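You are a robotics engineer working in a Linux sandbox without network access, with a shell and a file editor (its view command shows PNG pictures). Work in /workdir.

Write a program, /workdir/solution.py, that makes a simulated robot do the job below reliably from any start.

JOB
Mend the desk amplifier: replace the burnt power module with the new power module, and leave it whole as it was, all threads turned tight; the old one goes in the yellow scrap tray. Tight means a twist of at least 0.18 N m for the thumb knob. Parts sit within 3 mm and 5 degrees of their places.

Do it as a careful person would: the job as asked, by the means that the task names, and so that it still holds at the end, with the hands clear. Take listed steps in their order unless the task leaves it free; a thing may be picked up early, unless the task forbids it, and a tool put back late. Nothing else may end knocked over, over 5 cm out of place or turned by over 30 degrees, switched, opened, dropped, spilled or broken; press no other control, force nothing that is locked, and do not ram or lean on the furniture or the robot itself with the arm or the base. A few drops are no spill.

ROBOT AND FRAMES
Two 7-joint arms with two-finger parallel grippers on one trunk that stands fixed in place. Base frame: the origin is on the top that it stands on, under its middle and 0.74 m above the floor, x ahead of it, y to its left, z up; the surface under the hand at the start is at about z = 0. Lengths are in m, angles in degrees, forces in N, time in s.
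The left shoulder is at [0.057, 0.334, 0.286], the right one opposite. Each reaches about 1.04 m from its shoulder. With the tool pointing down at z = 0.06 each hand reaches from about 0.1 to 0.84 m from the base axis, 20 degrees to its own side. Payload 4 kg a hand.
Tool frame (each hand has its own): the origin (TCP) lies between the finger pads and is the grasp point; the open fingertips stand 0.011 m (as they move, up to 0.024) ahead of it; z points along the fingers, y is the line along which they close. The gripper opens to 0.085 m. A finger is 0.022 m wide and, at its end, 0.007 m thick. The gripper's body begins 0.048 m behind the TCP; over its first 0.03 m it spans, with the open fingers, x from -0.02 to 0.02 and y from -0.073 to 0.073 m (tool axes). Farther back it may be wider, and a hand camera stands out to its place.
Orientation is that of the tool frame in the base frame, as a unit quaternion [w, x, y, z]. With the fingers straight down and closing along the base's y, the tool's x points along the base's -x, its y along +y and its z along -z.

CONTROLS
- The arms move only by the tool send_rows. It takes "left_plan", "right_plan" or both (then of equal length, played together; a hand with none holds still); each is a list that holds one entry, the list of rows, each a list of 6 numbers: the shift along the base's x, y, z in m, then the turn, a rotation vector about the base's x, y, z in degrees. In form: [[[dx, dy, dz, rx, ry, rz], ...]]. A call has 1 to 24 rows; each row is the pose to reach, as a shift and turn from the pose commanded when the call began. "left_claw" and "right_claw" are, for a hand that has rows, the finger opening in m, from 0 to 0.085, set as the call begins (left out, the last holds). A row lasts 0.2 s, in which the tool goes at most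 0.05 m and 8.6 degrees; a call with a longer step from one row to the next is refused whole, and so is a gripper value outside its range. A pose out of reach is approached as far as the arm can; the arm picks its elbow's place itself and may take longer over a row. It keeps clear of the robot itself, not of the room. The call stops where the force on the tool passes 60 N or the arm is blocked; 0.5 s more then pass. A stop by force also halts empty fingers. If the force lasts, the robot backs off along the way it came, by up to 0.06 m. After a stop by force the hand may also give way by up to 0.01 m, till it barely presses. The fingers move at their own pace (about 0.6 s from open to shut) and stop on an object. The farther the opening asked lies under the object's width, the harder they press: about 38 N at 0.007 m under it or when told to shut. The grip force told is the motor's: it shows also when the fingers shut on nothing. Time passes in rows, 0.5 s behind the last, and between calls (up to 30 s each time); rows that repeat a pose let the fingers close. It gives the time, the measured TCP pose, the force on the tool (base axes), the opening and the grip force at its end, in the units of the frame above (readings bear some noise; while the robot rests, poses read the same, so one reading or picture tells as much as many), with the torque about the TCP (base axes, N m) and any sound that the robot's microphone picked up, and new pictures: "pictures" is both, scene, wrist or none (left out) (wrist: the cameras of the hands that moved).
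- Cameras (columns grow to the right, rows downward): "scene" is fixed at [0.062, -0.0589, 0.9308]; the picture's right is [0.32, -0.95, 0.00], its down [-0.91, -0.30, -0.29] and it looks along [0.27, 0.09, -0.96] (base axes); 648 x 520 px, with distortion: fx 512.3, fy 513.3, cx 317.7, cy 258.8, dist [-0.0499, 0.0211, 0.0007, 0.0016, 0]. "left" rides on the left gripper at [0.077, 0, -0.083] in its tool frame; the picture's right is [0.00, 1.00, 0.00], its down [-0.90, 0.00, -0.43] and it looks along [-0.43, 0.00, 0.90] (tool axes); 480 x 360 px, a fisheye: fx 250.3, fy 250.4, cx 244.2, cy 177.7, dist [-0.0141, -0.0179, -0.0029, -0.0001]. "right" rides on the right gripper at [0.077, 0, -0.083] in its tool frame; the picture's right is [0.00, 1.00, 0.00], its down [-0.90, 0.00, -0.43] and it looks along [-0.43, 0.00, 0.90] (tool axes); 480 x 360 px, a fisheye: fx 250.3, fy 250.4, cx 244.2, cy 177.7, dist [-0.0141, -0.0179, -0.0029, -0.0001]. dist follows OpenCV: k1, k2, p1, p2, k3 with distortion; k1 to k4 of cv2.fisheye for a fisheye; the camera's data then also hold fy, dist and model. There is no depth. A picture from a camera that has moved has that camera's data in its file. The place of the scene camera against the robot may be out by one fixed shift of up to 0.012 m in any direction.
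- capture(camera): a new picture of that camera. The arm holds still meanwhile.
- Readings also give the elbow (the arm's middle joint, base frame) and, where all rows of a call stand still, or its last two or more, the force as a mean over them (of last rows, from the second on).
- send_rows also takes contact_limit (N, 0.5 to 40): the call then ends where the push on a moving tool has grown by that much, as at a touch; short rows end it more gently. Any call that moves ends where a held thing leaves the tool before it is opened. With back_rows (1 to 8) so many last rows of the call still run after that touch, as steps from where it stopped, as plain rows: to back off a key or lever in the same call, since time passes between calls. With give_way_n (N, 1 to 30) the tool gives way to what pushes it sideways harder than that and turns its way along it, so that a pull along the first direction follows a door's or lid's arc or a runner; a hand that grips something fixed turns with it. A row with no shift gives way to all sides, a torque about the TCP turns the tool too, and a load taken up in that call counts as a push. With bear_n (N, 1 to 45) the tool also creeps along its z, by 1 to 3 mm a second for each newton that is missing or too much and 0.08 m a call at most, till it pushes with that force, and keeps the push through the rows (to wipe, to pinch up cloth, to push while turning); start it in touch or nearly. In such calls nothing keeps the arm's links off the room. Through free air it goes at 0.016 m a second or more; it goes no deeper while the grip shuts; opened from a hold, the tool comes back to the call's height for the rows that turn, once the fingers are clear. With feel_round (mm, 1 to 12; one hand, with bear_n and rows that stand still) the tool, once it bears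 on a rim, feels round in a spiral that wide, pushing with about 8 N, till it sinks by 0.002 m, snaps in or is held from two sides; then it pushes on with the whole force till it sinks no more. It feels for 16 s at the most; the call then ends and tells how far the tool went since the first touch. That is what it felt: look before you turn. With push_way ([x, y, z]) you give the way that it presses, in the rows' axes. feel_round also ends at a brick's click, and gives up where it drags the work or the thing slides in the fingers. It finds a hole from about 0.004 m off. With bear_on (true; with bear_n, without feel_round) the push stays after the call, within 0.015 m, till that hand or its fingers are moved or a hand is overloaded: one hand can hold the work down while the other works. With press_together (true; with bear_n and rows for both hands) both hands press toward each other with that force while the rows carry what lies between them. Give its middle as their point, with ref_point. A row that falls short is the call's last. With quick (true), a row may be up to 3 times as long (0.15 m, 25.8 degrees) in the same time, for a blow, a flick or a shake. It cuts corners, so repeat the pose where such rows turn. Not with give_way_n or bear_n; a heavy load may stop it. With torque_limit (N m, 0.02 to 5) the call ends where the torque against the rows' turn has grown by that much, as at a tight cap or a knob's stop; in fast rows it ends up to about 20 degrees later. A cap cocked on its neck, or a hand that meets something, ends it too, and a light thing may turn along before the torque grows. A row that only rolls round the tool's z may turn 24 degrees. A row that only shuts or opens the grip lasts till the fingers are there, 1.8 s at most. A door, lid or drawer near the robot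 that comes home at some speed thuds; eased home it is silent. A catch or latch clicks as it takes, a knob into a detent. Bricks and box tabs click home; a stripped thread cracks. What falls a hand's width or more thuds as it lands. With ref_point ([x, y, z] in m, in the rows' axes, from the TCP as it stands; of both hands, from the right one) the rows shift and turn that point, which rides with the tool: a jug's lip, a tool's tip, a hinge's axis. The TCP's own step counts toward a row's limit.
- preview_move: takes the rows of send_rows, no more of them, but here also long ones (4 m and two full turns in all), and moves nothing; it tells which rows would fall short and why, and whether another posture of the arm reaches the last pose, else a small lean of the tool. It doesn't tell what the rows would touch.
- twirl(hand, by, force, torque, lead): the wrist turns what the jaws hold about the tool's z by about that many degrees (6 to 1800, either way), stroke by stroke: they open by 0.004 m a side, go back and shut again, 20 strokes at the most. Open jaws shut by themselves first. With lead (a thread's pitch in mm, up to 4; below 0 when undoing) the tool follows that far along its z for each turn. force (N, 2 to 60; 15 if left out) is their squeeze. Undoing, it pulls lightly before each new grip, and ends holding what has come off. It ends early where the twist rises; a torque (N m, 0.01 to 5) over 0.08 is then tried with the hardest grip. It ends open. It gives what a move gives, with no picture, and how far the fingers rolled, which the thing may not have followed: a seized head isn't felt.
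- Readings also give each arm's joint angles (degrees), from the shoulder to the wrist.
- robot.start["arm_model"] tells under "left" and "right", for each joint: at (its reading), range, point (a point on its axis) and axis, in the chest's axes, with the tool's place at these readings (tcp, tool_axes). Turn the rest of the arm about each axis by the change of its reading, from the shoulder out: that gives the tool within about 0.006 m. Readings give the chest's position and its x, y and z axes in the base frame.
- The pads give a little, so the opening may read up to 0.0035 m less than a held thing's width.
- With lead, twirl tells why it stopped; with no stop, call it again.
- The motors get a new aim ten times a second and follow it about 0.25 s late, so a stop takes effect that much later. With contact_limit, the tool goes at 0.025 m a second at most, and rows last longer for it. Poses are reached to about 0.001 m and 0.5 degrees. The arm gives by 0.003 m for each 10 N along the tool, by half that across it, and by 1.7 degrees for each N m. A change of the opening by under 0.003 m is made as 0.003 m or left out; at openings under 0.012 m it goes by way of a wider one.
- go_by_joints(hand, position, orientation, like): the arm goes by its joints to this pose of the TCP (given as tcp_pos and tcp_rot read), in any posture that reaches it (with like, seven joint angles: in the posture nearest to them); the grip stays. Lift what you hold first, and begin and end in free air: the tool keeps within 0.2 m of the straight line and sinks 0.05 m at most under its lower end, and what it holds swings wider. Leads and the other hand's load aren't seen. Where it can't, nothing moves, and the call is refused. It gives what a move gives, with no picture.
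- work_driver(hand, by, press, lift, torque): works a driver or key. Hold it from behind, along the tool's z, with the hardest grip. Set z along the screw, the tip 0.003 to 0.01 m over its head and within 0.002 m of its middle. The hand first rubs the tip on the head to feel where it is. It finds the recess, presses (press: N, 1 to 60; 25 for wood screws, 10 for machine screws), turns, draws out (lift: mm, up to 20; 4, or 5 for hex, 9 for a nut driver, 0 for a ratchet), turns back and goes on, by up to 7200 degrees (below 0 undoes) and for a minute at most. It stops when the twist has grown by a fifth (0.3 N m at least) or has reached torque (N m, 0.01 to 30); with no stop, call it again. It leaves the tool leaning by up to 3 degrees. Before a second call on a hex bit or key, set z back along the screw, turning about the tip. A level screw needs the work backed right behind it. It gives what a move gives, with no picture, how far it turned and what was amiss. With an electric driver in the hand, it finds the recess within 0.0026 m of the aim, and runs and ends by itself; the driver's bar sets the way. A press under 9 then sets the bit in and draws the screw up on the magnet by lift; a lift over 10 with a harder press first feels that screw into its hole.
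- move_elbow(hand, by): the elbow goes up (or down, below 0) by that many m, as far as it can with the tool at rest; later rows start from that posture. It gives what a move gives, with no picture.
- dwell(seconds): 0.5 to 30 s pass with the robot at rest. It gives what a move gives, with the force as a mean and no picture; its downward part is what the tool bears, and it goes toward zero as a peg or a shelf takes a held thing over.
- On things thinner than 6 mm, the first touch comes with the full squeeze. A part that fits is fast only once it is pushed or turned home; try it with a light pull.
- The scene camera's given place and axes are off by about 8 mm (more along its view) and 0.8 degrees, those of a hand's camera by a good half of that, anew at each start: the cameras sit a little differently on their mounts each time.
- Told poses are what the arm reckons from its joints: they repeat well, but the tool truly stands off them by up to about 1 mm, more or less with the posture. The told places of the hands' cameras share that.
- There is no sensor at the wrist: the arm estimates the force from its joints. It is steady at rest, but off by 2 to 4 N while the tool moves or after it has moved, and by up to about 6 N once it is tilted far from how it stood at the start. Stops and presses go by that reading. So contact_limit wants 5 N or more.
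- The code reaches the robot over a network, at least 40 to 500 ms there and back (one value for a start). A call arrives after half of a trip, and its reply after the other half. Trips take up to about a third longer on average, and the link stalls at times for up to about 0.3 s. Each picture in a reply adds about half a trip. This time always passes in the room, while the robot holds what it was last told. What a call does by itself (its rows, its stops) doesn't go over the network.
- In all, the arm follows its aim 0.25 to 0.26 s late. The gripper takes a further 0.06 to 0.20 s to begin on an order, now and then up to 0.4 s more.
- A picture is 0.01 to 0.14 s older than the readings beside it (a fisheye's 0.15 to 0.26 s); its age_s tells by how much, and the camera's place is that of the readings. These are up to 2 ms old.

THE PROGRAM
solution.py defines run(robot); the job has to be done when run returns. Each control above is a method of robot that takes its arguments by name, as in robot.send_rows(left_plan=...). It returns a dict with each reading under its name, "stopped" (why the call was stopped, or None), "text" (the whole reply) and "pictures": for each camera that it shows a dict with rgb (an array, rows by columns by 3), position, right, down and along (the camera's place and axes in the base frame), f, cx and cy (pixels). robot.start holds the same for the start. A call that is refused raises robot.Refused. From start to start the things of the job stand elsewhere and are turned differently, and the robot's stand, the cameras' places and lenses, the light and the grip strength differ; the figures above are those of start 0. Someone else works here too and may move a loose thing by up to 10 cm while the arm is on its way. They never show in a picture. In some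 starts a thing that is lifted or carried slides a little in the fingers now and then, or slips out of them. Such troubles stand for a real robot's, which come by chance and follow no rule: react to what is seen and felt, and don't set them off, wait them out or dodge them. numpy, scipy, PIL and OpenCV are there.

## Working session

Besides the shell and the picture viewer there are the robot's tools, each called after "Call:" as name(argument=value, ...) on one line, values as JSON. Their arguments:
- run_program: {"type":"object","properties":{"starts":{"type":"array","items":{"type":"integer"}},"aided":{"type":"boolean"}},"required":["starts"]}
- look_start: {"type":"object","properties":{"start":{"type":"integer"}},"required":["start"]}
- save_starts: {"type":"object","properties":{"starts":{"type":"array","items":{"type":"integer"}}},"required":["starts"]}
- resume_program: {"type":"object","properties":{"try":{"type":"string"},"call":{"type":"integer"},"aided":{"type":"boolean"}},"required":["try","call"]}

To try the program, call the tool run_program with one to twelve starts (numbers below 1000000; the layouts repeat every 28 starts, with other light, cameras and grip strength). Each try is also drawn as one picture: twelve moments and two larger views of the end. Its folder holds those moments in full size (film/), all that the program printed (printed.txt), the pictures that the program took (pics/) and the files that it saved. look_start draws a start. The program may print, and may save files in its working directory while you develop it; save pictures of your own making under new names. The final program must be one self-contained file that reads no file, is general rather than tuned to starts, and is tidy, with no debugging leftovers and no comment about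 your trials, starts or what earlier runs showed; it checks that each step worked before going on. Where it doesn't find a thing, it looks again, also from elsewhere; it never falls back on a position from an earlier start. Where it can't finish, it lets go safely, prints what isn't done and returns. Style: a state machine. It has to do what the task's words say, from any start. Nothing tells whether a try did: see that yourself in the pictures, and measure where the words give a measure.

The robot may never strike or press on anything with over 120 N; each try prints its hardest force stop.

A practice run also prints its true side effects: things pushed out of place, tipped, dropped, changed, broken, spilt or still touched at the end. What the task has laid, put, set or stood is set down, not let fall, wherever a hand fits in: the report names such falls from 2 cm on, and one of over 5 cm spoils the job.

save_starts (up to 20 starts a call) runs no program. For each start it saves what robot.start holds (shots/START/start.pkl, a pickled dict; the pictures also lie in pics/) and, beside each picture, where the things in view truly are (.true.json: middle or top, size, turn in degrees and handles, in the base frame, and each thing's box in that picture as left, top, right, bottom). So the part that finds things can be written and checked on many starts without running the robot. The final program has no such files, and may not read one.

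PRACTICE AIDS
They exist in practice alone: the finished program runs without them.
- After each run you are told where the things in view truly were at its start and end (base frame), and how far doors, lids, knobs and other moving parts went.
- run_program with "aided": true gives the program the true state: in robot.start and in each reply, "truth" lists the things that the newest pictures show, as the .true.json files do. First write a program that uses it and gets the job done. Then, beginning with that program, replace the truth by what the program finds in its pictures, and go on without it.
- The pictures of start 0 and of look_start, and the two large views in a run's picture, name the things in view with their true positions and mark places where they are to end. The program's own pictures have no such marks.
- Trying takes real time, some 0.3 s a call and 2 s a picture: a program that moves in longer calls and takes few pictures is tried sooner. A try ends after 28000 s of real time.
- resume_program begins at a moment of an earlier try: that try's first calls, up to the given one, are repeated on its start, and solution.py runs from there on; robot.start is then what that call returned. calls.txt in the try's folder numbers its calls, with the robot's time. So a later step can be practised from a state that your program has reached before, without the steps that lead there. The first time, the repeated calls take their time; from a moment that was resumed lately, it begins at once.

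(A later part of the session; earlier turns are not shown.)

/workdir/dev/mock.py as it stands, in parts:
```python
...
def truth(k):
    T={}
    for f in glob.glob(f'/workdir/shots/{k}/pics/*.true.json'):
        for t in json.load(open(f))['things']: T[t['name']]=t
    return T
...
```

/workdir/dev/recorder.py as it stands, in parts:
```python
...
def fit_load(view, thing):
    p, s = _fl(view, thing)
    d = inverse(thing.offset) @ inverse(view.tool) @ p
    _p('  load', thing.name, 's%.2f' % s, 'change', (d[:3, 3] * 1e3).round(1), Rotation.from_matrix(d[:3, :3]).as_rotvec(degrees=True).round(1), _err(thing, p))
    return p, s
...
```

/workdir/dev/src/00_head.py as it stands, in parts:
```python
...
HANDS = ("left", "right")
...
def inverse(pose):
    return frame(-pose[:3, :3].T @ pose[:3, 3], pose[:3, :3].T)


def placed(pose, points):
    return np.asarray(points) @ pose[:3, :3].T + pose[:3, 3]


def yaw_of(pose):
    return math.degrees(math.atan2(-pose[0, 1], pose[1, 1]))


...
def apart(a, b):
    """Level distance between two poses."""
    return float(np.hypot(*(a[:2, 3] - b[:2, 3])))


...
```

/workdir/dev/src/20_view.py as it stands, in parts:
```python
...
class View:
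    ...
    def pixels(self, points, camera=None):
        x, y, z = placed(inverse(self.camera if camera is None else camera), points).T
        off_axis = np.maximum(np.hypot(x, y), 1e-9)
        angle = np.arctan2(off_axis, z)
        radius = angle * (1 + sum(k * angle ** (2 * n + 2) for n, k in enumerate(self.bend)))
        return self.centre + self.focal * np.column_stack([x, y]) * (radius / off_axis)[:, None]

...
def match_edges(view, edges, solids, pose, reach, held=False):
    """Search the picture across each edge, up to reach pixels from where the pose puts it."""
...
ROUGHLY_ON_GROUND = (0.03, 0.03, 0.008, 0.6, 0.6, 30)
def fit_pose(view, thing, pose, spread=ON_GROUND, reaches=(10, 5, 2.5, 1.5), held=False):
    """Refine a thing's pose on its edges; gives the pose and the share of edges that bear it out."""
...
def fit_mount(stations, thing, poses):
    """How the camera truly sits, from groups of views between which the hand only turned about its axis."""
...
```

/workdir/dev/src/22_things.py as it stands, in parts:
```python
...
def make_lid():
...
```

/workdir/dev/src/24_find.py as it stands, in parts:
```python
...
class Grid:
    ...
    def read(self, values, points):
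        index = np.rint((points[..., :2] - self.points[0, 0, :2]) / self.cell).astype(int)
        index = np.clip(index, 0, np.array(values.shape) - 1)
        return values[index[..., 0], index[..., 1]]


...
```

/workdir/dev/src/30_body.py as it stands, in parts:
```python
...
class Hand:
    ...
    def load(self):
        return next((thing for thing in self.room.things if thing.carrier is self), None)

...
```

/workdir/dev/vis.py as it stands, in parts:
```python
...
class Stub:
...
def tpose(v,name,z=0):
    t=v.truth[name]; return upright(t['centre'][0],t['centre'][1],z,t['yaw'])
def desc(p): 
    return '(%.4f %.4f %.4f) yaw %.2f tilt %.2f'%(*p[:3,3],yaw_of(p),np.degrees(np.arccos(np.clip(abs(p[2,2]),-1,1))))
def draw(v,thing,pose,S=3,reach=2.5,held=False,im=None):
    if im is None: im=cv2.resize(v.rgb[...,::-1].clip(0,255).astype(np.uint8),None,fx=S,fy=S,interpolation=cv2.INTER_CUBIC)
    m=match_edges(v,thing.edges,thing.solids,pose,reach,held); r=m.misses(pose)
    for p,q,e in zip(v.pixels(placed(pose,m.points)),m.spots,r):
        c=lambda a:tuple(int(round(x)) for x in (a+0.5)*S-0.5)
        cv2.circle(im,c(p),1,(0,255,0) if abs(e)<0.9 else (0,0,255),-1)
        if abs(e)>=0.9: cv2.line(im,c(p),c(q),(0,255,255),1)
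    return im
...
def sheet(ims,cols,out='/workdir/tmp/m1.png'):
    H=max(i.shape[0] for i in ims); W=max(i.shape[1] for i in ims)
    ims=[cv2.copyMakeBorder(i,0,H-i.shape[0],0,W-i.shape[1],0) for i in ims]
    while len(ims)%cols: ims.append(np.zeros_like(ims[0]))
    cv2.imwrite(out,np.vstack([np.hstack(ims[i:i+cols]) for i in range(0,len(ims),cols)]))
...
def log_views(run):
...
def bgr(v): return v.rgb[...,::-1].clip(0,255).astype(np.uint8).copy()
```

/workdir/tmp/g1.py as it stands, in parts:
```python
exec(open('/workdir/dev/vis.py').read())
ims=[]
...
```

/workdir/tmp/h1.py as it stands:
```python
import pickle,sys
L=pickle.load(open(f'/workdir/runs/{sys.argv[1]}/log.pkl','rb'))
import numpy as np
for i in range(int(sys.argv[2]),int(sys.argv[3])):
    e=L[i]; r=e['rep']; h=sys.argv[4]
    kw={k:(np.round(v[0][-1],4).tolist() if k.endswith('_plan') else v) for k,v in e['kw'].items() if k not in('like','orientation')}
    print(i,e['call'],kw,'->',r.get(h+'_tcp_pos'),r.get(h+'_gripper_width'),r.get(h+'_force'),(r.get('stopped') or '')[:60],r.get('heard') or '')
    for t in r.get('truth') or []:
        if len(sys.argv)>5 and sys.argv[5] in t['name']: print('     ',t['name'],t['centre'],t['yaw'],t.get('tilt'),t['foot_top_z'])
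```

```bash
cd /workdir && cat > tmp/g2.py <<'EOF'
exec(open('/workdir/dev/vis.py').read())
import sys
ims=[]
for spec in sys.argv[1:]:
    run,calls=spec.split(':'); calls=[int(c) for c in calls.split(',')]
    for v in log_views(run):
        if v.call in calls:
            im=bgr(v); cv2.putText(im,'%s %d'%(run[4:],v.call),(5,15),0,0.5,(0,0,255),1); ims.append(im)
sheet(ims,3)
EOF
grep -E "track|While" runs/020_start11/printed.txt | sed -n 6,9p | cut -c1-130; grep -E "track|While" runs/020_start16/printed.txt | sed -n 6,14p | cut -c1-130;  grep -B3 "no longer" runs/020_start6/printed.txt | cut -c1-130; grep -B5 "not come to rest" runs/020_start9/printed.txt | cut -c1-150
```

```text
[81 394s]   track l z0.157 lid s0.91 (0.2712 -0.2524 0.0000) y-150.2 t0.0 err(0.0 0.5 0.0) -0 tilt 0
[83 398s]   track l z0.161 amplifier s0.85 (0.2026 0.0275 0.0000) y84.4 t0.0 err(-0.4 -0.7 0.0) -180 tilt 0
[90 414s]   track r z0.141 amplifier s0.84 (0.2035 0.0279 0.0000) y84.7 t0.0 err(0.0 -1.5 0.0) -179 tilt 0
[92 415s]   track r z0.083 amplifier s0.94 (0.2029 0.0283 0.0000) y84.5 t0.0 err(0.4 -0.9 0.0) -180 tilt 0
[67 336s]   track r z0.107 lid s0.77 (0.1683 -0.0304 0.0420) y-46.4 t0.0 err(0.6 -5.7 0.0) -0 tilt 0
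[82 371s]   track r z0.160 lid s1.00 (0.0679 0.1538 0.0000) y-180.0 t0.0 err(-0.9 -2.8 0.0) 0 tilt 0
[84 373s]   track r z0.160 amplifier s0.48 (0.1751 -0.0244 0.0000) y-46.1 t0.0 err(1.0 3.3 0.0) -0 tilt 0
[88 381s]   track r z0.141 amplifier s0.69 (0.1751 -0.0297 0.0000) y-46.2 t0.0 err(4.8 -0.3 0.0) -0 tilt 0
[90 382s]   track r z0.141 amplifier s0.69 (0.1109 0.1011 0.0000) y0.8 t0.0 err(-59.4 127.9 0.0) 47 tilt 0
While trying to put the burnt module into the scrap tray: the amplifier stands elsewhere now.
[93 386s]   track r z0.141 amplifier s0.30 (0.1768 -0.0270 0.0000) y-45.9 t0.0 err(4.0 2.8 0.0) 0 tilt 0
While trying to put the burnt module into the scrap tray: the amplifier stands elsewhere now.
[96 390s]   track r z0.141 amplifier s0.69 (0.1752 -0.0298 0.0000) y-46.1 t0.0 err(4.9 -0.3 0.0) -0 tilt 0
[148 488s] ===== LID_ON
[148 488s]   pick lid left (0.2723 -0.1577 0.0000) y179.9 t0.0 err(-3.3 0.7 0.0) -0 tilt 0 grip (0.0000 0.0000 0.0355) y-90.0 t0.0
[152 493s]   track l z0.156 lid s0.96 (0.2729 -0.1582 0.0000) y-180.0 t0.0 err(-3.9 1.2 0.0) 0 tilt 0
While trying to put the lid back on: the lid is no longer where it was.
--
[166 525s] ===== LID_ON
[166 525s]   pick lid right (0.2716 -0.1561 0.0000) y179.7 t0.0 err(-2.6 -0.9 0.0) -0 tilt 0 grip (0.0000 0.0000 0.0355) y-90.0 t0
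[170 531s]   track r z0.155 lid s0.92 (0.2703 -0.1570 0.0000) y179.8 t0.0 err(-1.3 -0.0 0.0) -0 tilt 0
While trying to put the lid back on: the lid is no longer where it was.
[103 414s]   load burnt module s0.78 change [ 1.1  0.  -0.2] [ 0.  -0.5 -0. ] err(2.3 -0.1 1.4) -0 tilt 1
[103 414s]   track r z0.141 scrap tray s0.95 (0.2492 0.1947 0.0000) y89.3 t0.0 err(-0.3 0.8 0.0) -1 tilt 0
[105 416s]   load burnt module s0.72 change [ 0.2 -0.  -0.7] [0.  0.2 0. ] err(1.6 0.3 0.6) -1 tilt 1
[105 416s]   track r z0.110 scrap tray s0.95 (0.2476 0.1942 0.0000) y89.6 t0.0 err(-0.8 2.3 0.0) -0 tilt 0
[105 416s]   set_down burnt module (0.2476 0.1942 0.0040) y-90.4 t0.0
While trying to put the burnt module into the scrap tray: the burnt module did not come to rest.
```

```bash
cd /workdir && python3 tmp/g2.py 020_start11:83,90,92 020_start16:67,84,90 020_start6:152,154,172; python3 tmp/h1.py 020_start9 105 112 right burnt | cut -c1-230
```

```text
105 capture {'camera': 'right'} -> None None None  
      burnt power module [0.249, 0.196, 0.081] -90.0 1 [0.063, 0.099]
106 send_rows {'right_plan': [-0.0016, -0.0001, 0.0, -0.1846, 0.0397, 0.4132]} -> [0.2437, 0.1957, 0.1091] 0.026 [0.7, -1.3, 0.8]  
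      burnt power module [0.248, 0.196, 0.081] -90.0 1 [0.063, 0.099]
107 send_rows {'right_plan': [0.0003, 0.0002, -0.047, -0.1854, 0.0501, -0.2349], 'contact_limit': 10} -> [0.2445, 0.1959, 0.0614] 0.026 [0.2, -2.1, 2.9]  
      burnt power module [0.249, 0.197, 0.033] -90.0 1 [0.015, 0.051]
108 send_rows {'right_plan': [-0.0005, 0.0, -0.0173, -0.1854, 0.0501, -0.2349], 'contact_limit': 7} -> [0.2444, 0.1965, 0.0499] 0.026 [1.3, -2.0, 9.0]  
      burnt power module [0.248, 0.197, 0.022] -90.0 1 [0.004, 0.04]
109 send_rows {'right_plan': [0.0, 0.0, 0.0912, 0.0, 0.0, 0.0]} -> [0.2441, 0.1961, 0.1358] 0.026 [0.4, -0.3, -1.4]  
      burnt power module [0.248, 0.197, 0.107] -90.0 1 [0.089, 0.126]
110 go_by_joints {'hand': 'right', 'position': [0.13964341637063465, 0.11200669888326295, 0.14113283889517636]} -> [0.1397, 0.1117, 0.1407] 0.026 [1.6, -1.0, 1.1]  
      burnt power module [0.142, 0.109, 0.112] -150.0 1 [0.094, 0.13]
111 send_rows {'right_plan': [-0.0001, 0.0003, 0.0, -0.0767, -0.0451, 0.1391]} -> [0.1398, 0.1119, 0.1409] 0.026 [1.6, -1.0, 1.1]  
      burnt power module [0.142, 0.109, 0.112] -150.0 1 [0.094, 0.131]
```

View /workdir/tmp/m1.png

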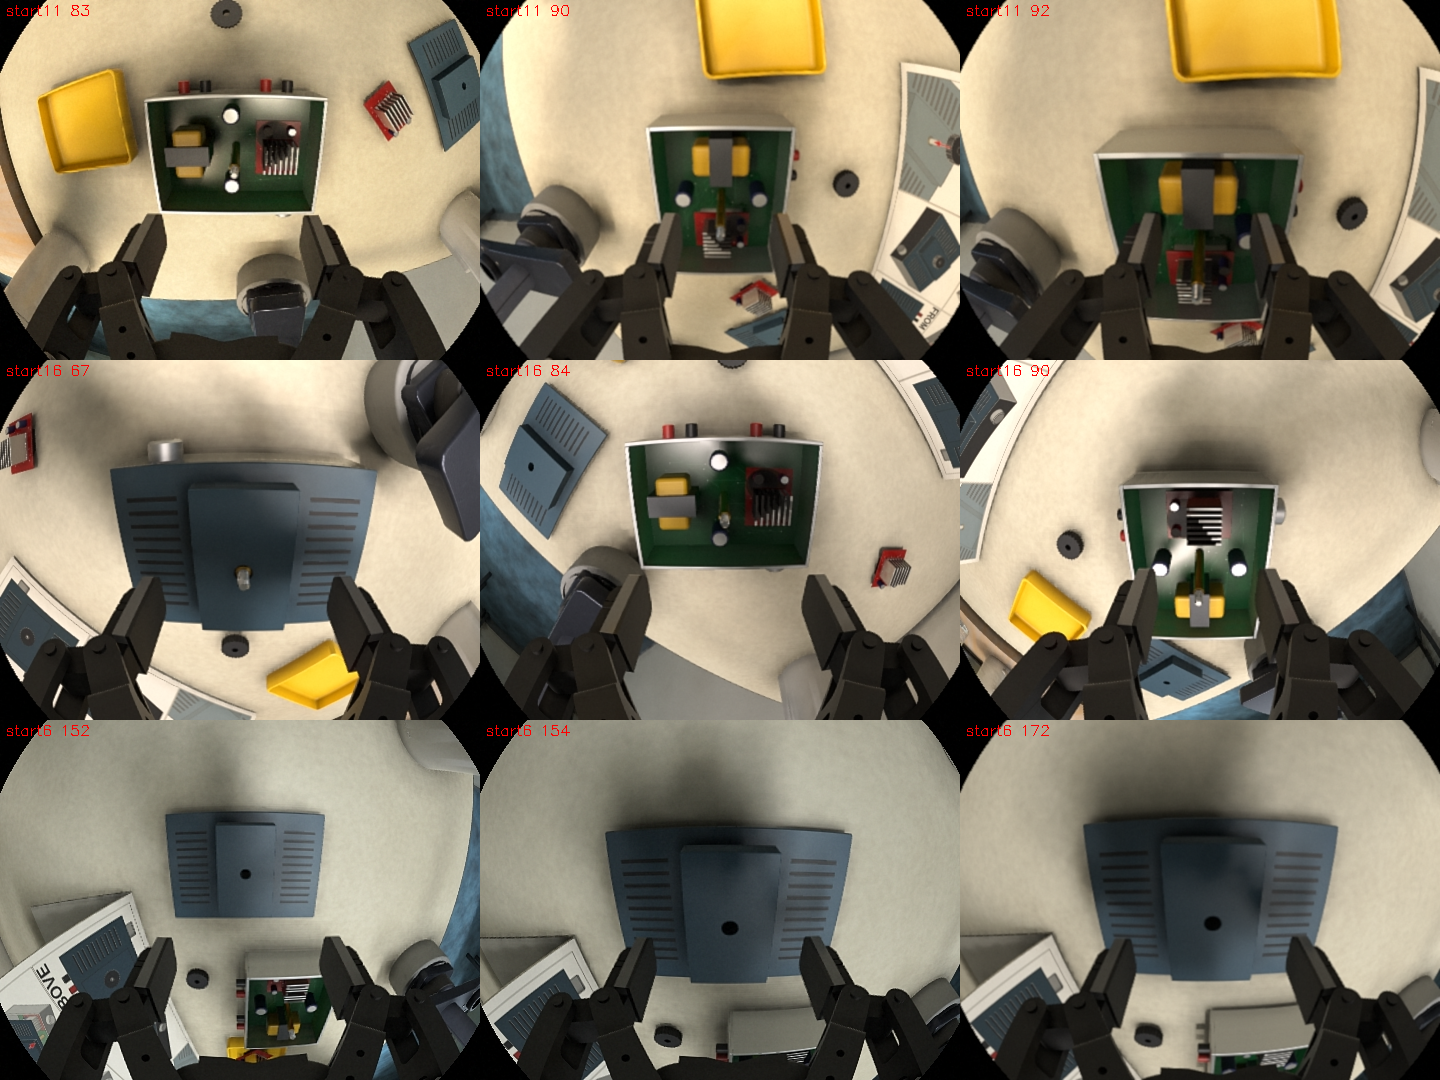

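```bash
cd /workdir && cat > tmp/c1.py <<'EOF'
exec(open('/workdir/dev/vis.py').read())
import sys
lid=make_lid()
def stations(run,h):
    V=[v for v in log_views(run) if v.tag=='SURVEY' and v.hand.name==h]
    st=Stub(h)
    for v in V: v.hand=st
    return st,[v for v in V if v.tool[2,3]>0.2][-4:],[v for v in V if v.tool[2,3]<0.2][-3:]
ims=[]
for spec in sys.argv[1:]:
    run,h=spec.split(':'); st,hi,lo=stations(run,h)
    g=tpose(lo[0],'amplifier lid',0.042)
    print(spec,desc(g))
    for v in hi+lo:
        own,s=fit_pose(v,lid,g,ROUGHLY_ON_GROUND,(14,8,4,2.5))
        m=match_edges(v,lid.edges,lid.solids,own,1.5)
        print('  ',v.call,'yaw %.0f'%yaw_of(v.tool),'s %.2f'%s,'n',m.expected,desc(own))
        im=draw(v,lid,own,S=2,reach=1.5); c=(v.pixels(own[None,:3,3])[0]*2).astype(int); r=200
        im=cv2.copyMakeBorder(im,r,r,r,r,0)[c[1]+40:c[1]+2*r-40,c[0]:c[0]+2*r]; ims.append(im)
    ims.append(ims[-1]*0)
sheet(ims,4)
EOF
python3 tmp/c1.py 020_start16:right 020_start6:left
```

```text
020_start16:right (0.1720 -0.0260 0.0420) yaw -46.00 tilt 0.00
   24 yaw 135 s 0.93 n 248 (0.1809 -0.0337 0.0542) yaw -46.40 tilt 0.43
   26 yaw -135 s 0.91 n 248 (0.1786 -0.0185 0.0528) yaw -46.20 tilt 0.32
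   28 yaw -45 s 0.97 n 248 (0.1635 -0.0200 0.0539) yaw -46.22 tilt 0.05
   30 yaw 45 s 0.94 n 248 (0.1655 -0.0354 0.0541) yaw -46.06 tilt 0.39
   32 yaw -0 s 1.00 n 220 (0.1623 -0.0263 0.0531) yaw -46.15 tilt 0.49
   34 yaw -90 s 0.95 n 238 (0.1723 -0.0175 0.0529) yaw -46.20 tilt 0.42
   36 yaw -180 s 0.90 n 248 (0.1816 -0.0274 0.0531) yaw -46.15 tilt 0.17
020_start6:left (0.2150 0.0230 0.0420) yaw -91.00 tilt 0.00
   6 yaw -0 s 0.96 n 248 (0.2189 0.0212 0.0406) yaw -90.35 tilt 0.18
   8 yaw 90 s 0.94 n 248 (0.2190 0.0220 0.0406) yaw -90.50 tilt 0.09
   10 yaw -180 s 0.90 n 248 (0.2188 0.0219 0.0410) yaw -90.45 tilt 0.25
   12 yaw -90 s 0.96 n 248 (0.2183 0.0216 0.0397) yaw -90.49 tilt 0.14
   14 yaw -180 s 1.00 n 217 (0.2184 0.0204 0.0400) yaw -90.35 tilt 0.14
   16 yaw 90 s 0.94 n 248 (0.2171 0.0216 0.0402) yaw -90.46 tilt 0.56
   18 yaw 0 s 0.98 n 215 (0.2187 0.0230 0.0401) yaw -90.41 tilt 0.55
```

View /workdir/tmp/m1.png

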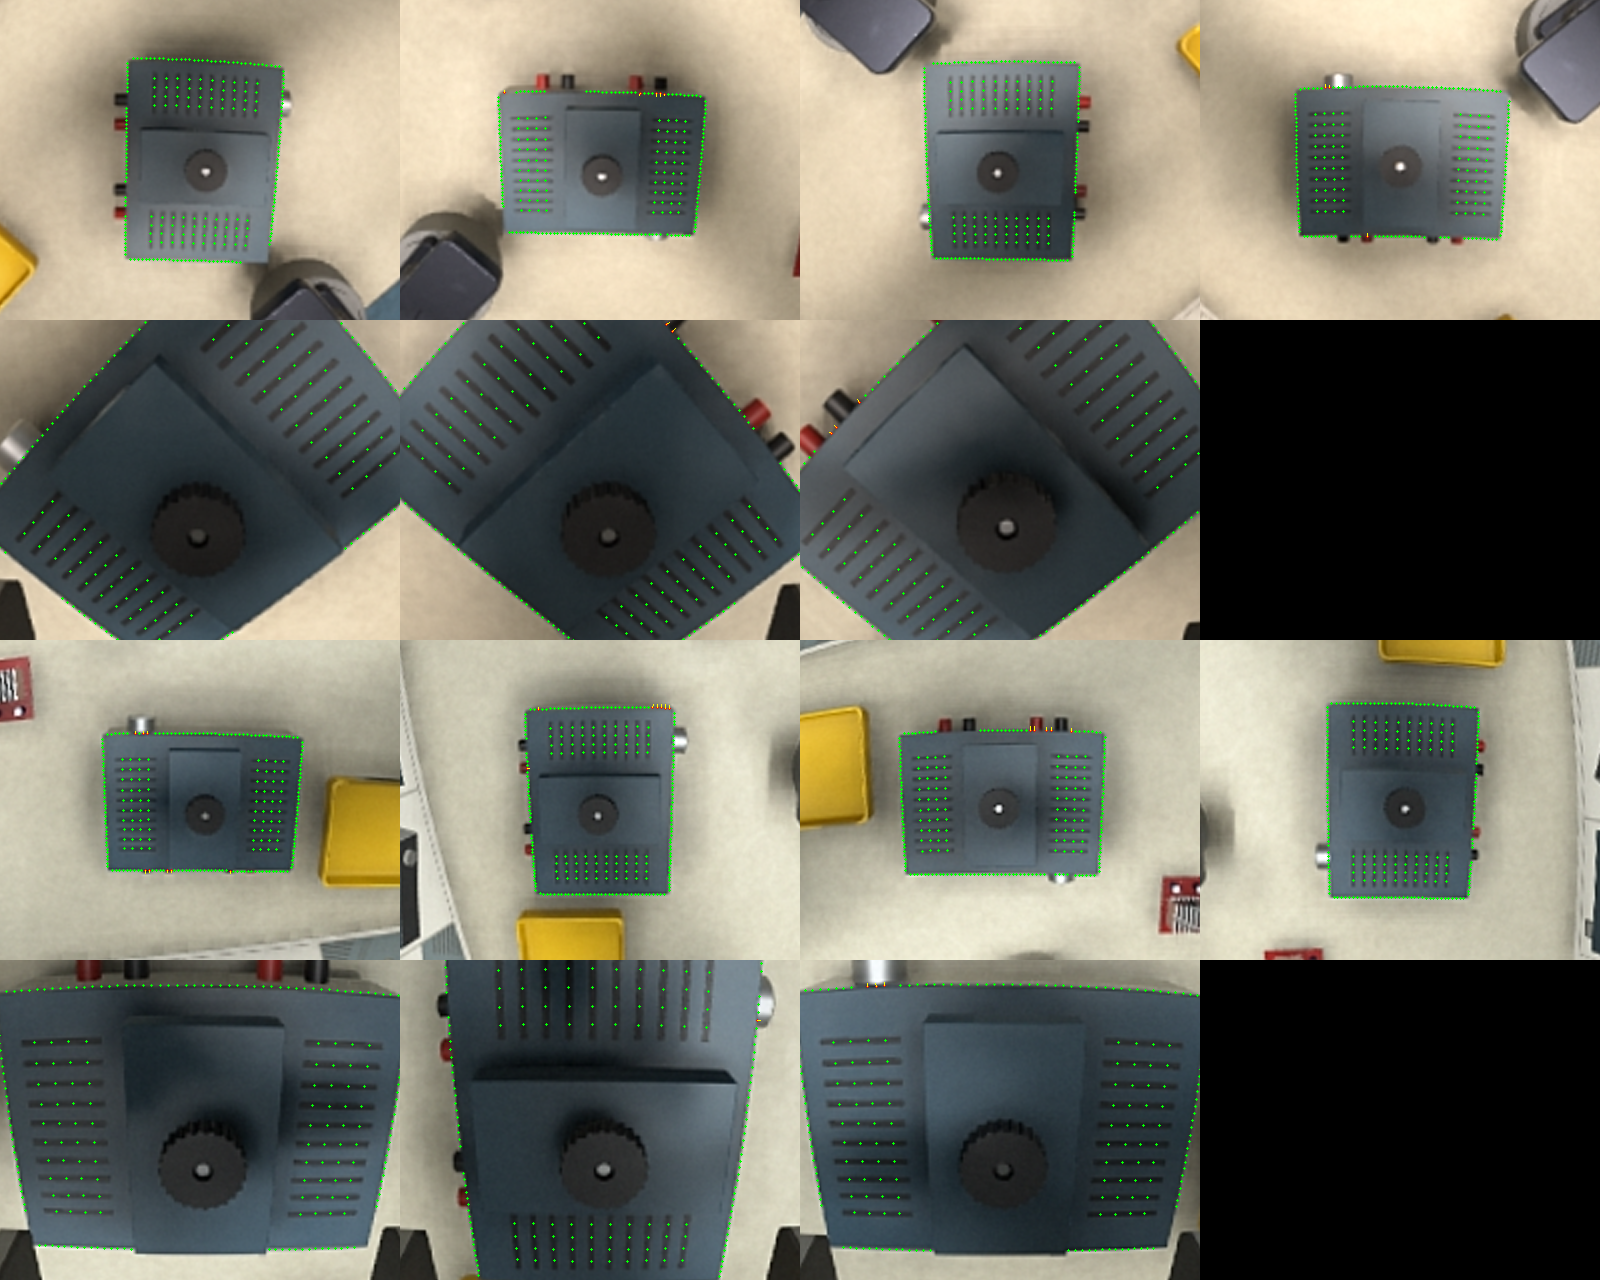

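```bash
cd /workdir && cat > tmp/c2.py <<'EOF'
exec(open('/workdir/dev/vis.py').read())
import sys
lid=make_lid()
def stations(VV,h):
    V=[v for v in VV if v.tag=='SURVEY' and v.hand.name==h]
    st=Stub(h)
    for v in V: v.hand=st
    return st,[v for v in V if v.tool[2,3]>0.2][-4:],[v for v in V if v.tool[2,3]<0.2][-3:]
def d6(m): return np.r_[m[:3,3]*1e3,Rotation.from_matrix(m[:3,:3]).as_rotvec(degrees=True)].round(2)
for run in sorted(glob.glob('/workdir/runs/020*')):
    run=os.path.basename(run); VV=log_views(run)
    for h in HANDS:
        used=VV[-1].job['hands'][h][0]
        st,hi,lo=stations(VV,h)
        g=tpose(lo[0],'amplifier lid',0.042)
        m,s=fit_mount([hi,lo],lid,[g,g]); st.mount=m
        m2,s2=fit_mount([hi,lo],lid,[g,g]); st.mount=m2
        own=np.array([d6(inverse(g)@fit_pose(v,lid,g,ROUGHLY_ON_GROUND,(8,4,2.5,1.5))[0]) for v in hi+lo])
        print(run[9:],h[0],'used',d6(used),'fit',d6(m),'%.2f'%s,'again',d6(inverse(m)@m2),'%.2f'%s2,'| hi',own[:4].mean(0)[:5].round(1),'lo',own[4:].mean(0)[:5].round(1),'sd',np.r_[own[:4].std(0)[:3].max(),own[4:].std(0)[:3].max()].round(2))
EOF
python3 tmp/c2.py | sed 's/  */ /g'
```

```text
1 l used [ 0.85 2.11 -2.28 0.08 0.2 0.06] fit [ 0.84 2.11 -2.28 0.08 0.2 0.06] 0.96 again [-0.03 0.01 -0.01 0. 0.01 -0.02] 0.96 | hi [ 1.4 1.3 -0.2 0. 0. ] lo [ 1.1 1.1 0.1 0. -0.1] sd [0.42 0.14]
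1 r used [-0.54 -2.93 -6.18 -0.68 0.53 0.26] fit [-0.54 -2.93 -6.18 -0.68 0.53 0.26] 0.94 again [-0.01 -0.01 -0.02 -0. 0. 0. ] 0.94 | hi [ 0. 0.8 -0.2 0. 0. ] lo [-0.4 1.1 0.1 0. -0. ] sd [0.66 0.18]
10 l used [ 3.19 -2.18 7.08 -0.3 0.59 0.22] fit [ 3.19 -2.18 7.08 -0.3 0.59 0.22] 0.92 again [-0.01 -0.03 0.03 -0. 0. -0. ] 0.92 | hi [ 1.1 0.2 -0.1 0. 0. ] lo [ 0.7 0.4 0. -0.1 -0. ] sd [0.54 0.2 ]
10 r used [ 4.68 0.68 -3.06 -0.17 0.06 -0.1 ] fit [ 4.67 0.68 -3.06 -0.17 0.06 -0.1 ] 0.93 again [-0.08 0. -0.01 0. 0.02 -0.05] 0.93 | hi [-0.4 -0.7 0.2 0. 0.1] lo [-0.6 -0.7 -0.1 -0.1 0.1] sd [0.53 0.15]
11 l used [ 5.57 1.2 -2.42 -0.27 0.21 0.07] fit [ 5.58 1.2 -2.42 -0.27 0.21 0.07] 0.93 again [ 0.07 0. -0. -0. -0.02 0.04] 0.94 | hi [1.1 0.2 0.4 0.1 0. ] lo [ 1. 0.3 -0.2 -0.1 0. ] sd [0.48 0.16]
11 r used [-0.52 -1.58 1.21 -0.32 -0.24 -0.1 ] fit [-0.44 -1.58 1.2 -0.32 -0.26 -0.07] 0.90 again [ 0.06 -0.01 0.01 -0. -0.02 0.04] 0.90 | hi [-0.5 0.3 0.2 0.1 0.1] lo [-0.6 -0. 0.1 -0. 0.2] sd [0.5 0.29]
12 l used [ 1.62 -0.58 4.98 -0.17 0.34 0.18] fit [ 1.61 -0.58 4.98 -0.17 0.34 0.17] 0.92 again [ 0.03 -0.01 0.02 -0. -0.01 0.03] 0.92 | hi [-0.8 -1.2 -0.1 -0. -0.1] lo [-0.3 -1. 0. -0.1 0.1] sd [0.32 0.13]
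12 r used [-1.07 0.8 3.88 -0.27 -0.43 -0.16] fit [-1.08 0.8 3.88 -0.27 -0.43 -0.16] 0.92 again [ 0.03 -0.01 0.02 -0. -0.01 0.02] 0.92 | hi [-0.4 -0.7 -0.1 0. -0. ] lo [ 0. -0.4 0.1 -0. 0.1] sd [0.44 0.15]
14 l used [ 1.62 1.41 -17.65 -0.44 0.2 0.02] fit [ 1.5 1.61 -17.57 -0.4 0.22 0.03] 0.94 again [-0.06 0.03 -0.06 0. 0.02 -0.04] 0.94 | hi [ 0.2 -1.3 0.3 -0. 0.1] lo [ 0. -1.1 -0.1 -0.1 0. ] sd [0.4 0.19]
14 r used [ 2.74 3.83 -0.8 -0.32 -0.28 -0.05] fit [ 2.74 3.83 -0.8 -0.32 -0.28 -0.05] 0.84 again [ 0.15 0.01 -0.01 0. -0.05 0.1 ] 0.84 | hi [-0.4 -0.3 0.3 0. 0.1] lo [-0.3 0.1 -0.2 0. 0.1] sd [1.1 0.08]
16 l used [-0.43 2.15 6.35 -0.01 0.34 0.18] fit [-0.43 2.15 6.35 -0.01 0.34 0.18] 0.92 again [ 0.01 -0.01 0.02 -0. -0. 0.01] 0.92 | hi [-1. -0.1 -0. 0. 0. ] lo [-1.5 -0.2 0. 0. 0.1] sd [0.39 0.08]
16 r used [-1.32 -5.16 12.54 -1.55 0.37 0.17] fit [-1.88 2.66 14.33 -0.33 0.45 0.16] 0.93 again [-0.1 -0.03 0.05 -0. 0.04 -0.07] 0.94 | hi [ 0.8 -0.5 0.5 0. 0.1] lo [ 0.6 -0.7 -0.3 -0.1 -0.1] sd [0.43 0.13]
21 l used [2.59 3.57 0.21 0.02 0.42 0.14] fit [2.6 3.57 0.21 0.02 0.41 0.14] 0.93 again [-0.01 0.01 -0. 0. 0.01 -0.01] 0.93 | hi [0.7 1. 0.1 0. 0.1] lo [ 0.1 1.3 0.1 -0. -0. ] sd [0.54 0.13]
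21 r used [-4.36 3.65 -1.85 0.41 0.2 0.16] fit [-4.35 3.65 -1.85 0.41 0.2 0.16] 0.91 again [ 0.01 0.03 -0.01 0. -0. 0. ] 0.91 | hi [-0.9 -0.7 0.5 0.1 0.2] lo [-1.3 -0.5 0. -0.1 -0. ] sd [1.1 0.06]
3 l used [-1.33 -1.92 -5.72 -0.49 0.23 0.08] fit [-1.33 -1.92 -5.72 -0.49 0.23 0.08] 0.94 again [-0.06 -0. -0.01 -0. 0.02 -0.04] 0.94 | hi [-0.5 -1.4 0. -0. 0.1] lo [-0.8 -1.1 -0.1 -0.1 -0. ] sd [0.14 0.15]
3 r used [ 0.15 -2.71 -11.51 -0.19 -0.33 -0.23] fit [ 0.24 -2.75 -11.57 -0.2 -0.35 -0.23] 0.95 again [-0.07 0.01 -0.04 -0. 0.02 -0.05] 0.94 | hi [0.5 0.3 0.4 0. 0. ] lo [-0.1 -0.2 -0.2 0. 0. ] sd [0.56 0.14]
5 l used [-1.77 -0.08 2.17 -0.46 0.04 -0.04] fit [-1.77 -0.08 2.17 -0.46 0.04 -0.04] 0.95 again [-0.09 -0.01 0.01 -0. 0.03 -0.06] 0.95 | hi [0.3 0.7 0.2 0.1 0.1] lo [ 0.1 -0.3 -0.1 0.1 0.1] sd [0.54 0.15]
5 r used [-2.05 -1.62 0.6 -0.01 0.09 0.1 ] fit [-2.05 -1.62 0.6 -0.01 0.08 0.1 ] 0.93 again [ 0.03 -0.01 0. -0. -0.01 0.02] 0.94 | hi [0.5 1.3 0.3 0.1 0.1] lo [ 0.3 0.8 -0.1 0.1 0.1] sd [0.62 0.08]
6 l used [-2.99 0.78 -1.68 0.03 0.45 0.24] fit [-2.99 0.78 -1.68 0.03 0.45 0.24] 0.95 again [-0.04 0. -0.01 0. 0.01 -0.02] 0.95 | hi [ 1.2 3.7 0.1 0. -0. ] lo [ 1.3 3.5 -0.1 0.2 -0.1] sd [0.32 0.11]
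6 r used [-4. 1.29 4.76 -0.19 0.38 0.23] fit [-4. 1.29 4.76 -0.19 0.38 0.24] 0.94 again [-0.01 -0.01 0.03 0. 0. -0. ] 0.94 | hi [-0.8 1.9 0.2 0.1 0.2] lo [-0.2 1.8 -0.1 0.1 0.1] sd [0.3 0.22]
8 l used [ 0.54 -1.63 2.7 -0.3 0.38 0.05] fit [ 0.54 -1.63 2.7 -0.3 0.38 0.05] 0.93 again [-0.14 -0.02 0.02 -0. 0.04 -0.09] 0.93 | hi [-0.5 -0.4 -0. 0. 0.1] lo [-0.9 -0.4 0. -0.1 -0. ] sd [0.59 0.12]
8 r used [-0.12 -2.23 -3.92 -0.27 0.2 0.08] fit [-0.12 -2.23 -3.92 -0.27 0.2 0.08] 0.93 again [-0.02 -0. -0.01 -0. 0.01 -0.01] 0.93 | hi [ 0.4 -0.4 0. 0. 0. ] lo [ 0. -0.6 -0. -0. -0. ] sd [0.15 0.14]
9 l used [1.92 3.57 7.22 0.03 0.25 0.06] fit [1.98 3.5 7.18 0.02 0.24 0.04] 0.96 again [-0.04 -0.01 0.02 0. 0.02 -0.03] 0.96 | hi [ 1.3 0.6 -0.1 0. 0. ] lo [ 0.3 0.8 -0. 0.1 -0.1] sd [0.22 0.06]
9 r used [ 4.41 -0.76 -3.95 -0.37 -0.19 -0.09] fit [ 4.4 -0.76 -3.95 -0.37 -0.18 -0.1 ] 0.96 again [ 0.08 0. -0.01 -0. -0.02 0.04] 0.96 | hi [ 1.8 0.3 -0.5 -0. 0. ] lo [ 0.8 -0.5 0.4 -0. -0. ] sd [0.61 0.11]
```

```bash
cd /workdir && cat > tmp/c3.py <<'EOF'
exec(open('/workdir/dev/vis.py').read())
import sys
def d6(m): return np.r_[m[:3,3]*1e3,Rotation.from_matrix(m[:3,:3]).as_rotvec(degrees=True)]
TN={'amplifier': 'amplifier case', 'lid': 'amplifier lid', 'thumb knob': 'thumb knob', 'new module': 'new power module', 'burnt module': 'burnt power module', 'scrap tray': 'yellow scrap tray'}
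rows={}
for run in sorted(glob.glob('/workdir/runs/020*')):
    run=os.path.basename(run)
    for v in log_views(run):
        if v.tag=='SURVEY' or not v.job or (run=='020_start16' and v.hand.name=='right'): continue
        T=v.things
        for n,t in T.items():
            if t.carrier is v.hand or n=='burnt module' or (n!='lid' and t.carrier is not None) or (n=='amplifier' and T['lid'].carrier is t) or TN[n] not in v.truth: continue
            tr=v.truth[TN[n]]; g=tpose(v,TN[n],tr['foot_top_z'][0])
            if apart(v.tool,g)>0.07 or (n=='amplifier' and v.hand.load is T['lid'] and v.tag=='LID_OFF'): continue
            if n=='lid' and g[2,3] not in (0,0.042): continue
            p,s=fit_pose(v,t,g); q,s2=fit_pose(v,t,g,(0.03,0.03,0.002,0.25,0.25,30))
            key=(n,'on' if g[2,3]>0.02 else '', 'lo' if v.tool[2,3]-g[2,3]<0.095 else 'hi', v.hand.load.name if v.hand.load else '')
            rows.setdefault(key,[]).append([s,s2,*d6(inverse(g)@q)[2:5],*(placed(inverse(v.tool),q[:3,3])-placed(inverse(v.tool),p[:3,3]))[:2]*1e3])
            if s<0.6 : print(run,v.call,key,'%.2f %.2f'%(s,s2),d6(inverse(g)@q).round(1))
np.set_printoptions(precision=2)
for k,r in sorted(rows.items()):
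    r=np.array(r); print(k,len(r),'s min',r[:,:2].min(0),'mean',r.mean(0),'sd',r[:,2:].std(0))
EOF
python3 tmp/c3.py | sed 's/  */ /g'
```

```text
020_start21 204 ('amplifier', '', 'hi', '') 0.39 0.41 [-2.4 -1.9 2.5 -0. 0.1 0.6]
020_start21 206 ('amplifier', '', 'hi', '') 0.49 0.31 [ 1.9 -1.3 10.1 0. 0.1 0.6]
020_start21 208 ('amplifier', '', 'hi', '') 0.45 0.50 [ 0.2 -0.2 10.5 -0. -0.1 0.8]
020_start21 210 ('amplifier', '', 'hi', '') 0.42 0.24 [ 1.7 -1.8 2.6 -0. 0. 0.8]
020_start3 130 ('thumb knob', '', 'hi', 'new module') 0.00 0.00 [0. 0. 0. 0. 0. 0.]
020_start6 154 ('lid', '', 'lo', '') 0.52 0.53 [ 4.2 -3.2 0.9 0.1 0.1 -1.4]
020_start6 172 ('lid', '', 'lo', '') 0.51 0.54 [ 1.3 -1.5 1. 0.1 0.1 -1.6]
('amplifier', '', 'hi', '') 59 s min [0.39 0.24] mean [ 0.93 0.93 -0.32 0. -0. -0.27 0.01] sd [2.42 0.04 0.06 0.92 0.54]
('amplifier', '', 'hi', 'burnt module') 10 s min [0.92 0.92] mean [ 0.98 0.98 -0.13 0.02 -0.04 0.01 0.01] sd [0.26 0.01 0.03 0.03 0.02]
('amplifier', '', 'hi', 'lid') 14 s min [0.86 0.86] mean [ 0.89 0.89 -0.03 0. 0. -0. 0. ] sd [0.24 0.01 0. 0.02 0. ]
('amplifier', '', 'hi', 'new module') 26 s min [0.88 0.88] mean [ 0.97 0.97 0.04 0.01 -0.03 -0. 0. ] sd [0.4 0.01 0.05 0.08 0.01]
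('amplifier', '', 'lo', '') 18 s min [0.8 0.78] mean [ 0.92 0.92 0.51 0.01 -0.01 0.11 -0.01] sd [0.28 0.02 0.04 0.08 0.04]
('lid', '', 'hi', '') 25 s min [0.91 0.91] mean [ 0.97 0.97 -0.05 -0.04 0. -0. 0. ] sd [0.39 0.06 0.03 0.08 0.01]
('lid', '', 'lo', '') 13 s min [0.51 0.53] mean [ 0.88 0.89 0.35 0.03 0.02 0.06 -0.02] sd [0.43 0.07 0.05 0.1 0.03]
('lid', 'on', 'hi', '') 16 s min [0.85 0.85] mean [ 0.95 0.95 -0.01 -0.01 -0.02 -0.01 -0.01] sd [0.21 0.05 0.04 0.04 0.02]
('lid', 'on', 'lo', '') 53 s min [0.86 0.73] mean [ 0.96 0.96 -0. -0. -0.01 0.06 -0.02] sd [0.25 0.05 0.06 0.51 0.13]
('lid', 'on', 'lo', 'thumb knob') 10 s min [0.89 0.89] mean [ 0.96 0.96 0.21 0.01 -0.02 0.02 0. ] sd [0.29 0.04 0.05 0.02 0.02]
('new module', '', 'hi', '') 23 s min [0.83 0.84] mean [0.96 0.95 0.68 0. 0. 0.18 0.01] sd [0.6 0.01 0.03 0.19 0.03]
('new module', '', 'lo', '') 14 s min [0.77 0.86] mean [ 0.88 0.92 1.22 -0. -0. 0.63 0.01] sd [0.48 0.01 0.06 0.34 0.04]
('scrap tray', '', 'hi', '') 10 s min [0.95 0.94] mean [ 0.96 0.96 0.38 -0.01 0.02 0.07 0. ] sd [0.18 0.03 0.05 0.03 0.01]
('scrap tray', '', 'hi', 'burnt module') 28 s min [0.85 0.85] mean [ 0.93 0.93 0.5 0. 0. 0.04 -0. ] sd [0.3 0.02 0.02 0.03 0.02]
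('thumb knob', '', 'hi', '') 29 s min [0.76 0.78] mean [ 0.92 0.94 -0.19 0. -0. -0.09 -0. ] sd [0.21 0.01 0.01 0.1 0.01]
('thumb knob', '', 'hi', 'new module') 1 s min [0. 0.] mean [0. 0. 0. 0. 0. 0. 0.] sd [0. 0. 0. 0. 0.]
('thumb knob', '', 'lo', '') 11 s min [0.68 0.66] mean [ 0.72 0.72 -0.13 0. -0. -0.14 0.01] sd [0.45 0.01 0.01 0.34 0.03]
```

```bash
cd /workdir && cat > tmp/g3.py <<'EOF'
exec(open('/workdir/dev/vis.py').read())
ims=[[],[],[]]
for run in ('020_start6','020_start8','020_start9','020_start10','020_start3'):
    VV=log_views(run)
    a=[v for v in VV if v.tag=='KNOB_ON' and v.tool[2,3]<0.06][-1]
    b=[v for v in VV if v.tag=='KNOB_ON' and v.hand.load is not None]
    for k,v in enumerate((a,b[0],b[-1])):
        t=v.things['thumb knob']
        p=fit_load(v,t)[0] if k else fit_pose(v,t,t.pose)[0]
        im=draw(v,t,p,S=3,reach=1.5,held=bool(k)); c=(v.pixels(placed(p,[[0,0,0.01]]))[0]*3).astype(int); r=150
        im=cv2.copyMakeBorder(im,r,r,r,r,0)[c[1]:c[1]+2*r,c[0]:c[0]+2*r]; ims[k].append((255*(im/255)**0.6).astype(np.uint8))
sheet(sum(ims,[]),5)
EOF
python3 tmp/g3.py
```

```text
(no output)
```

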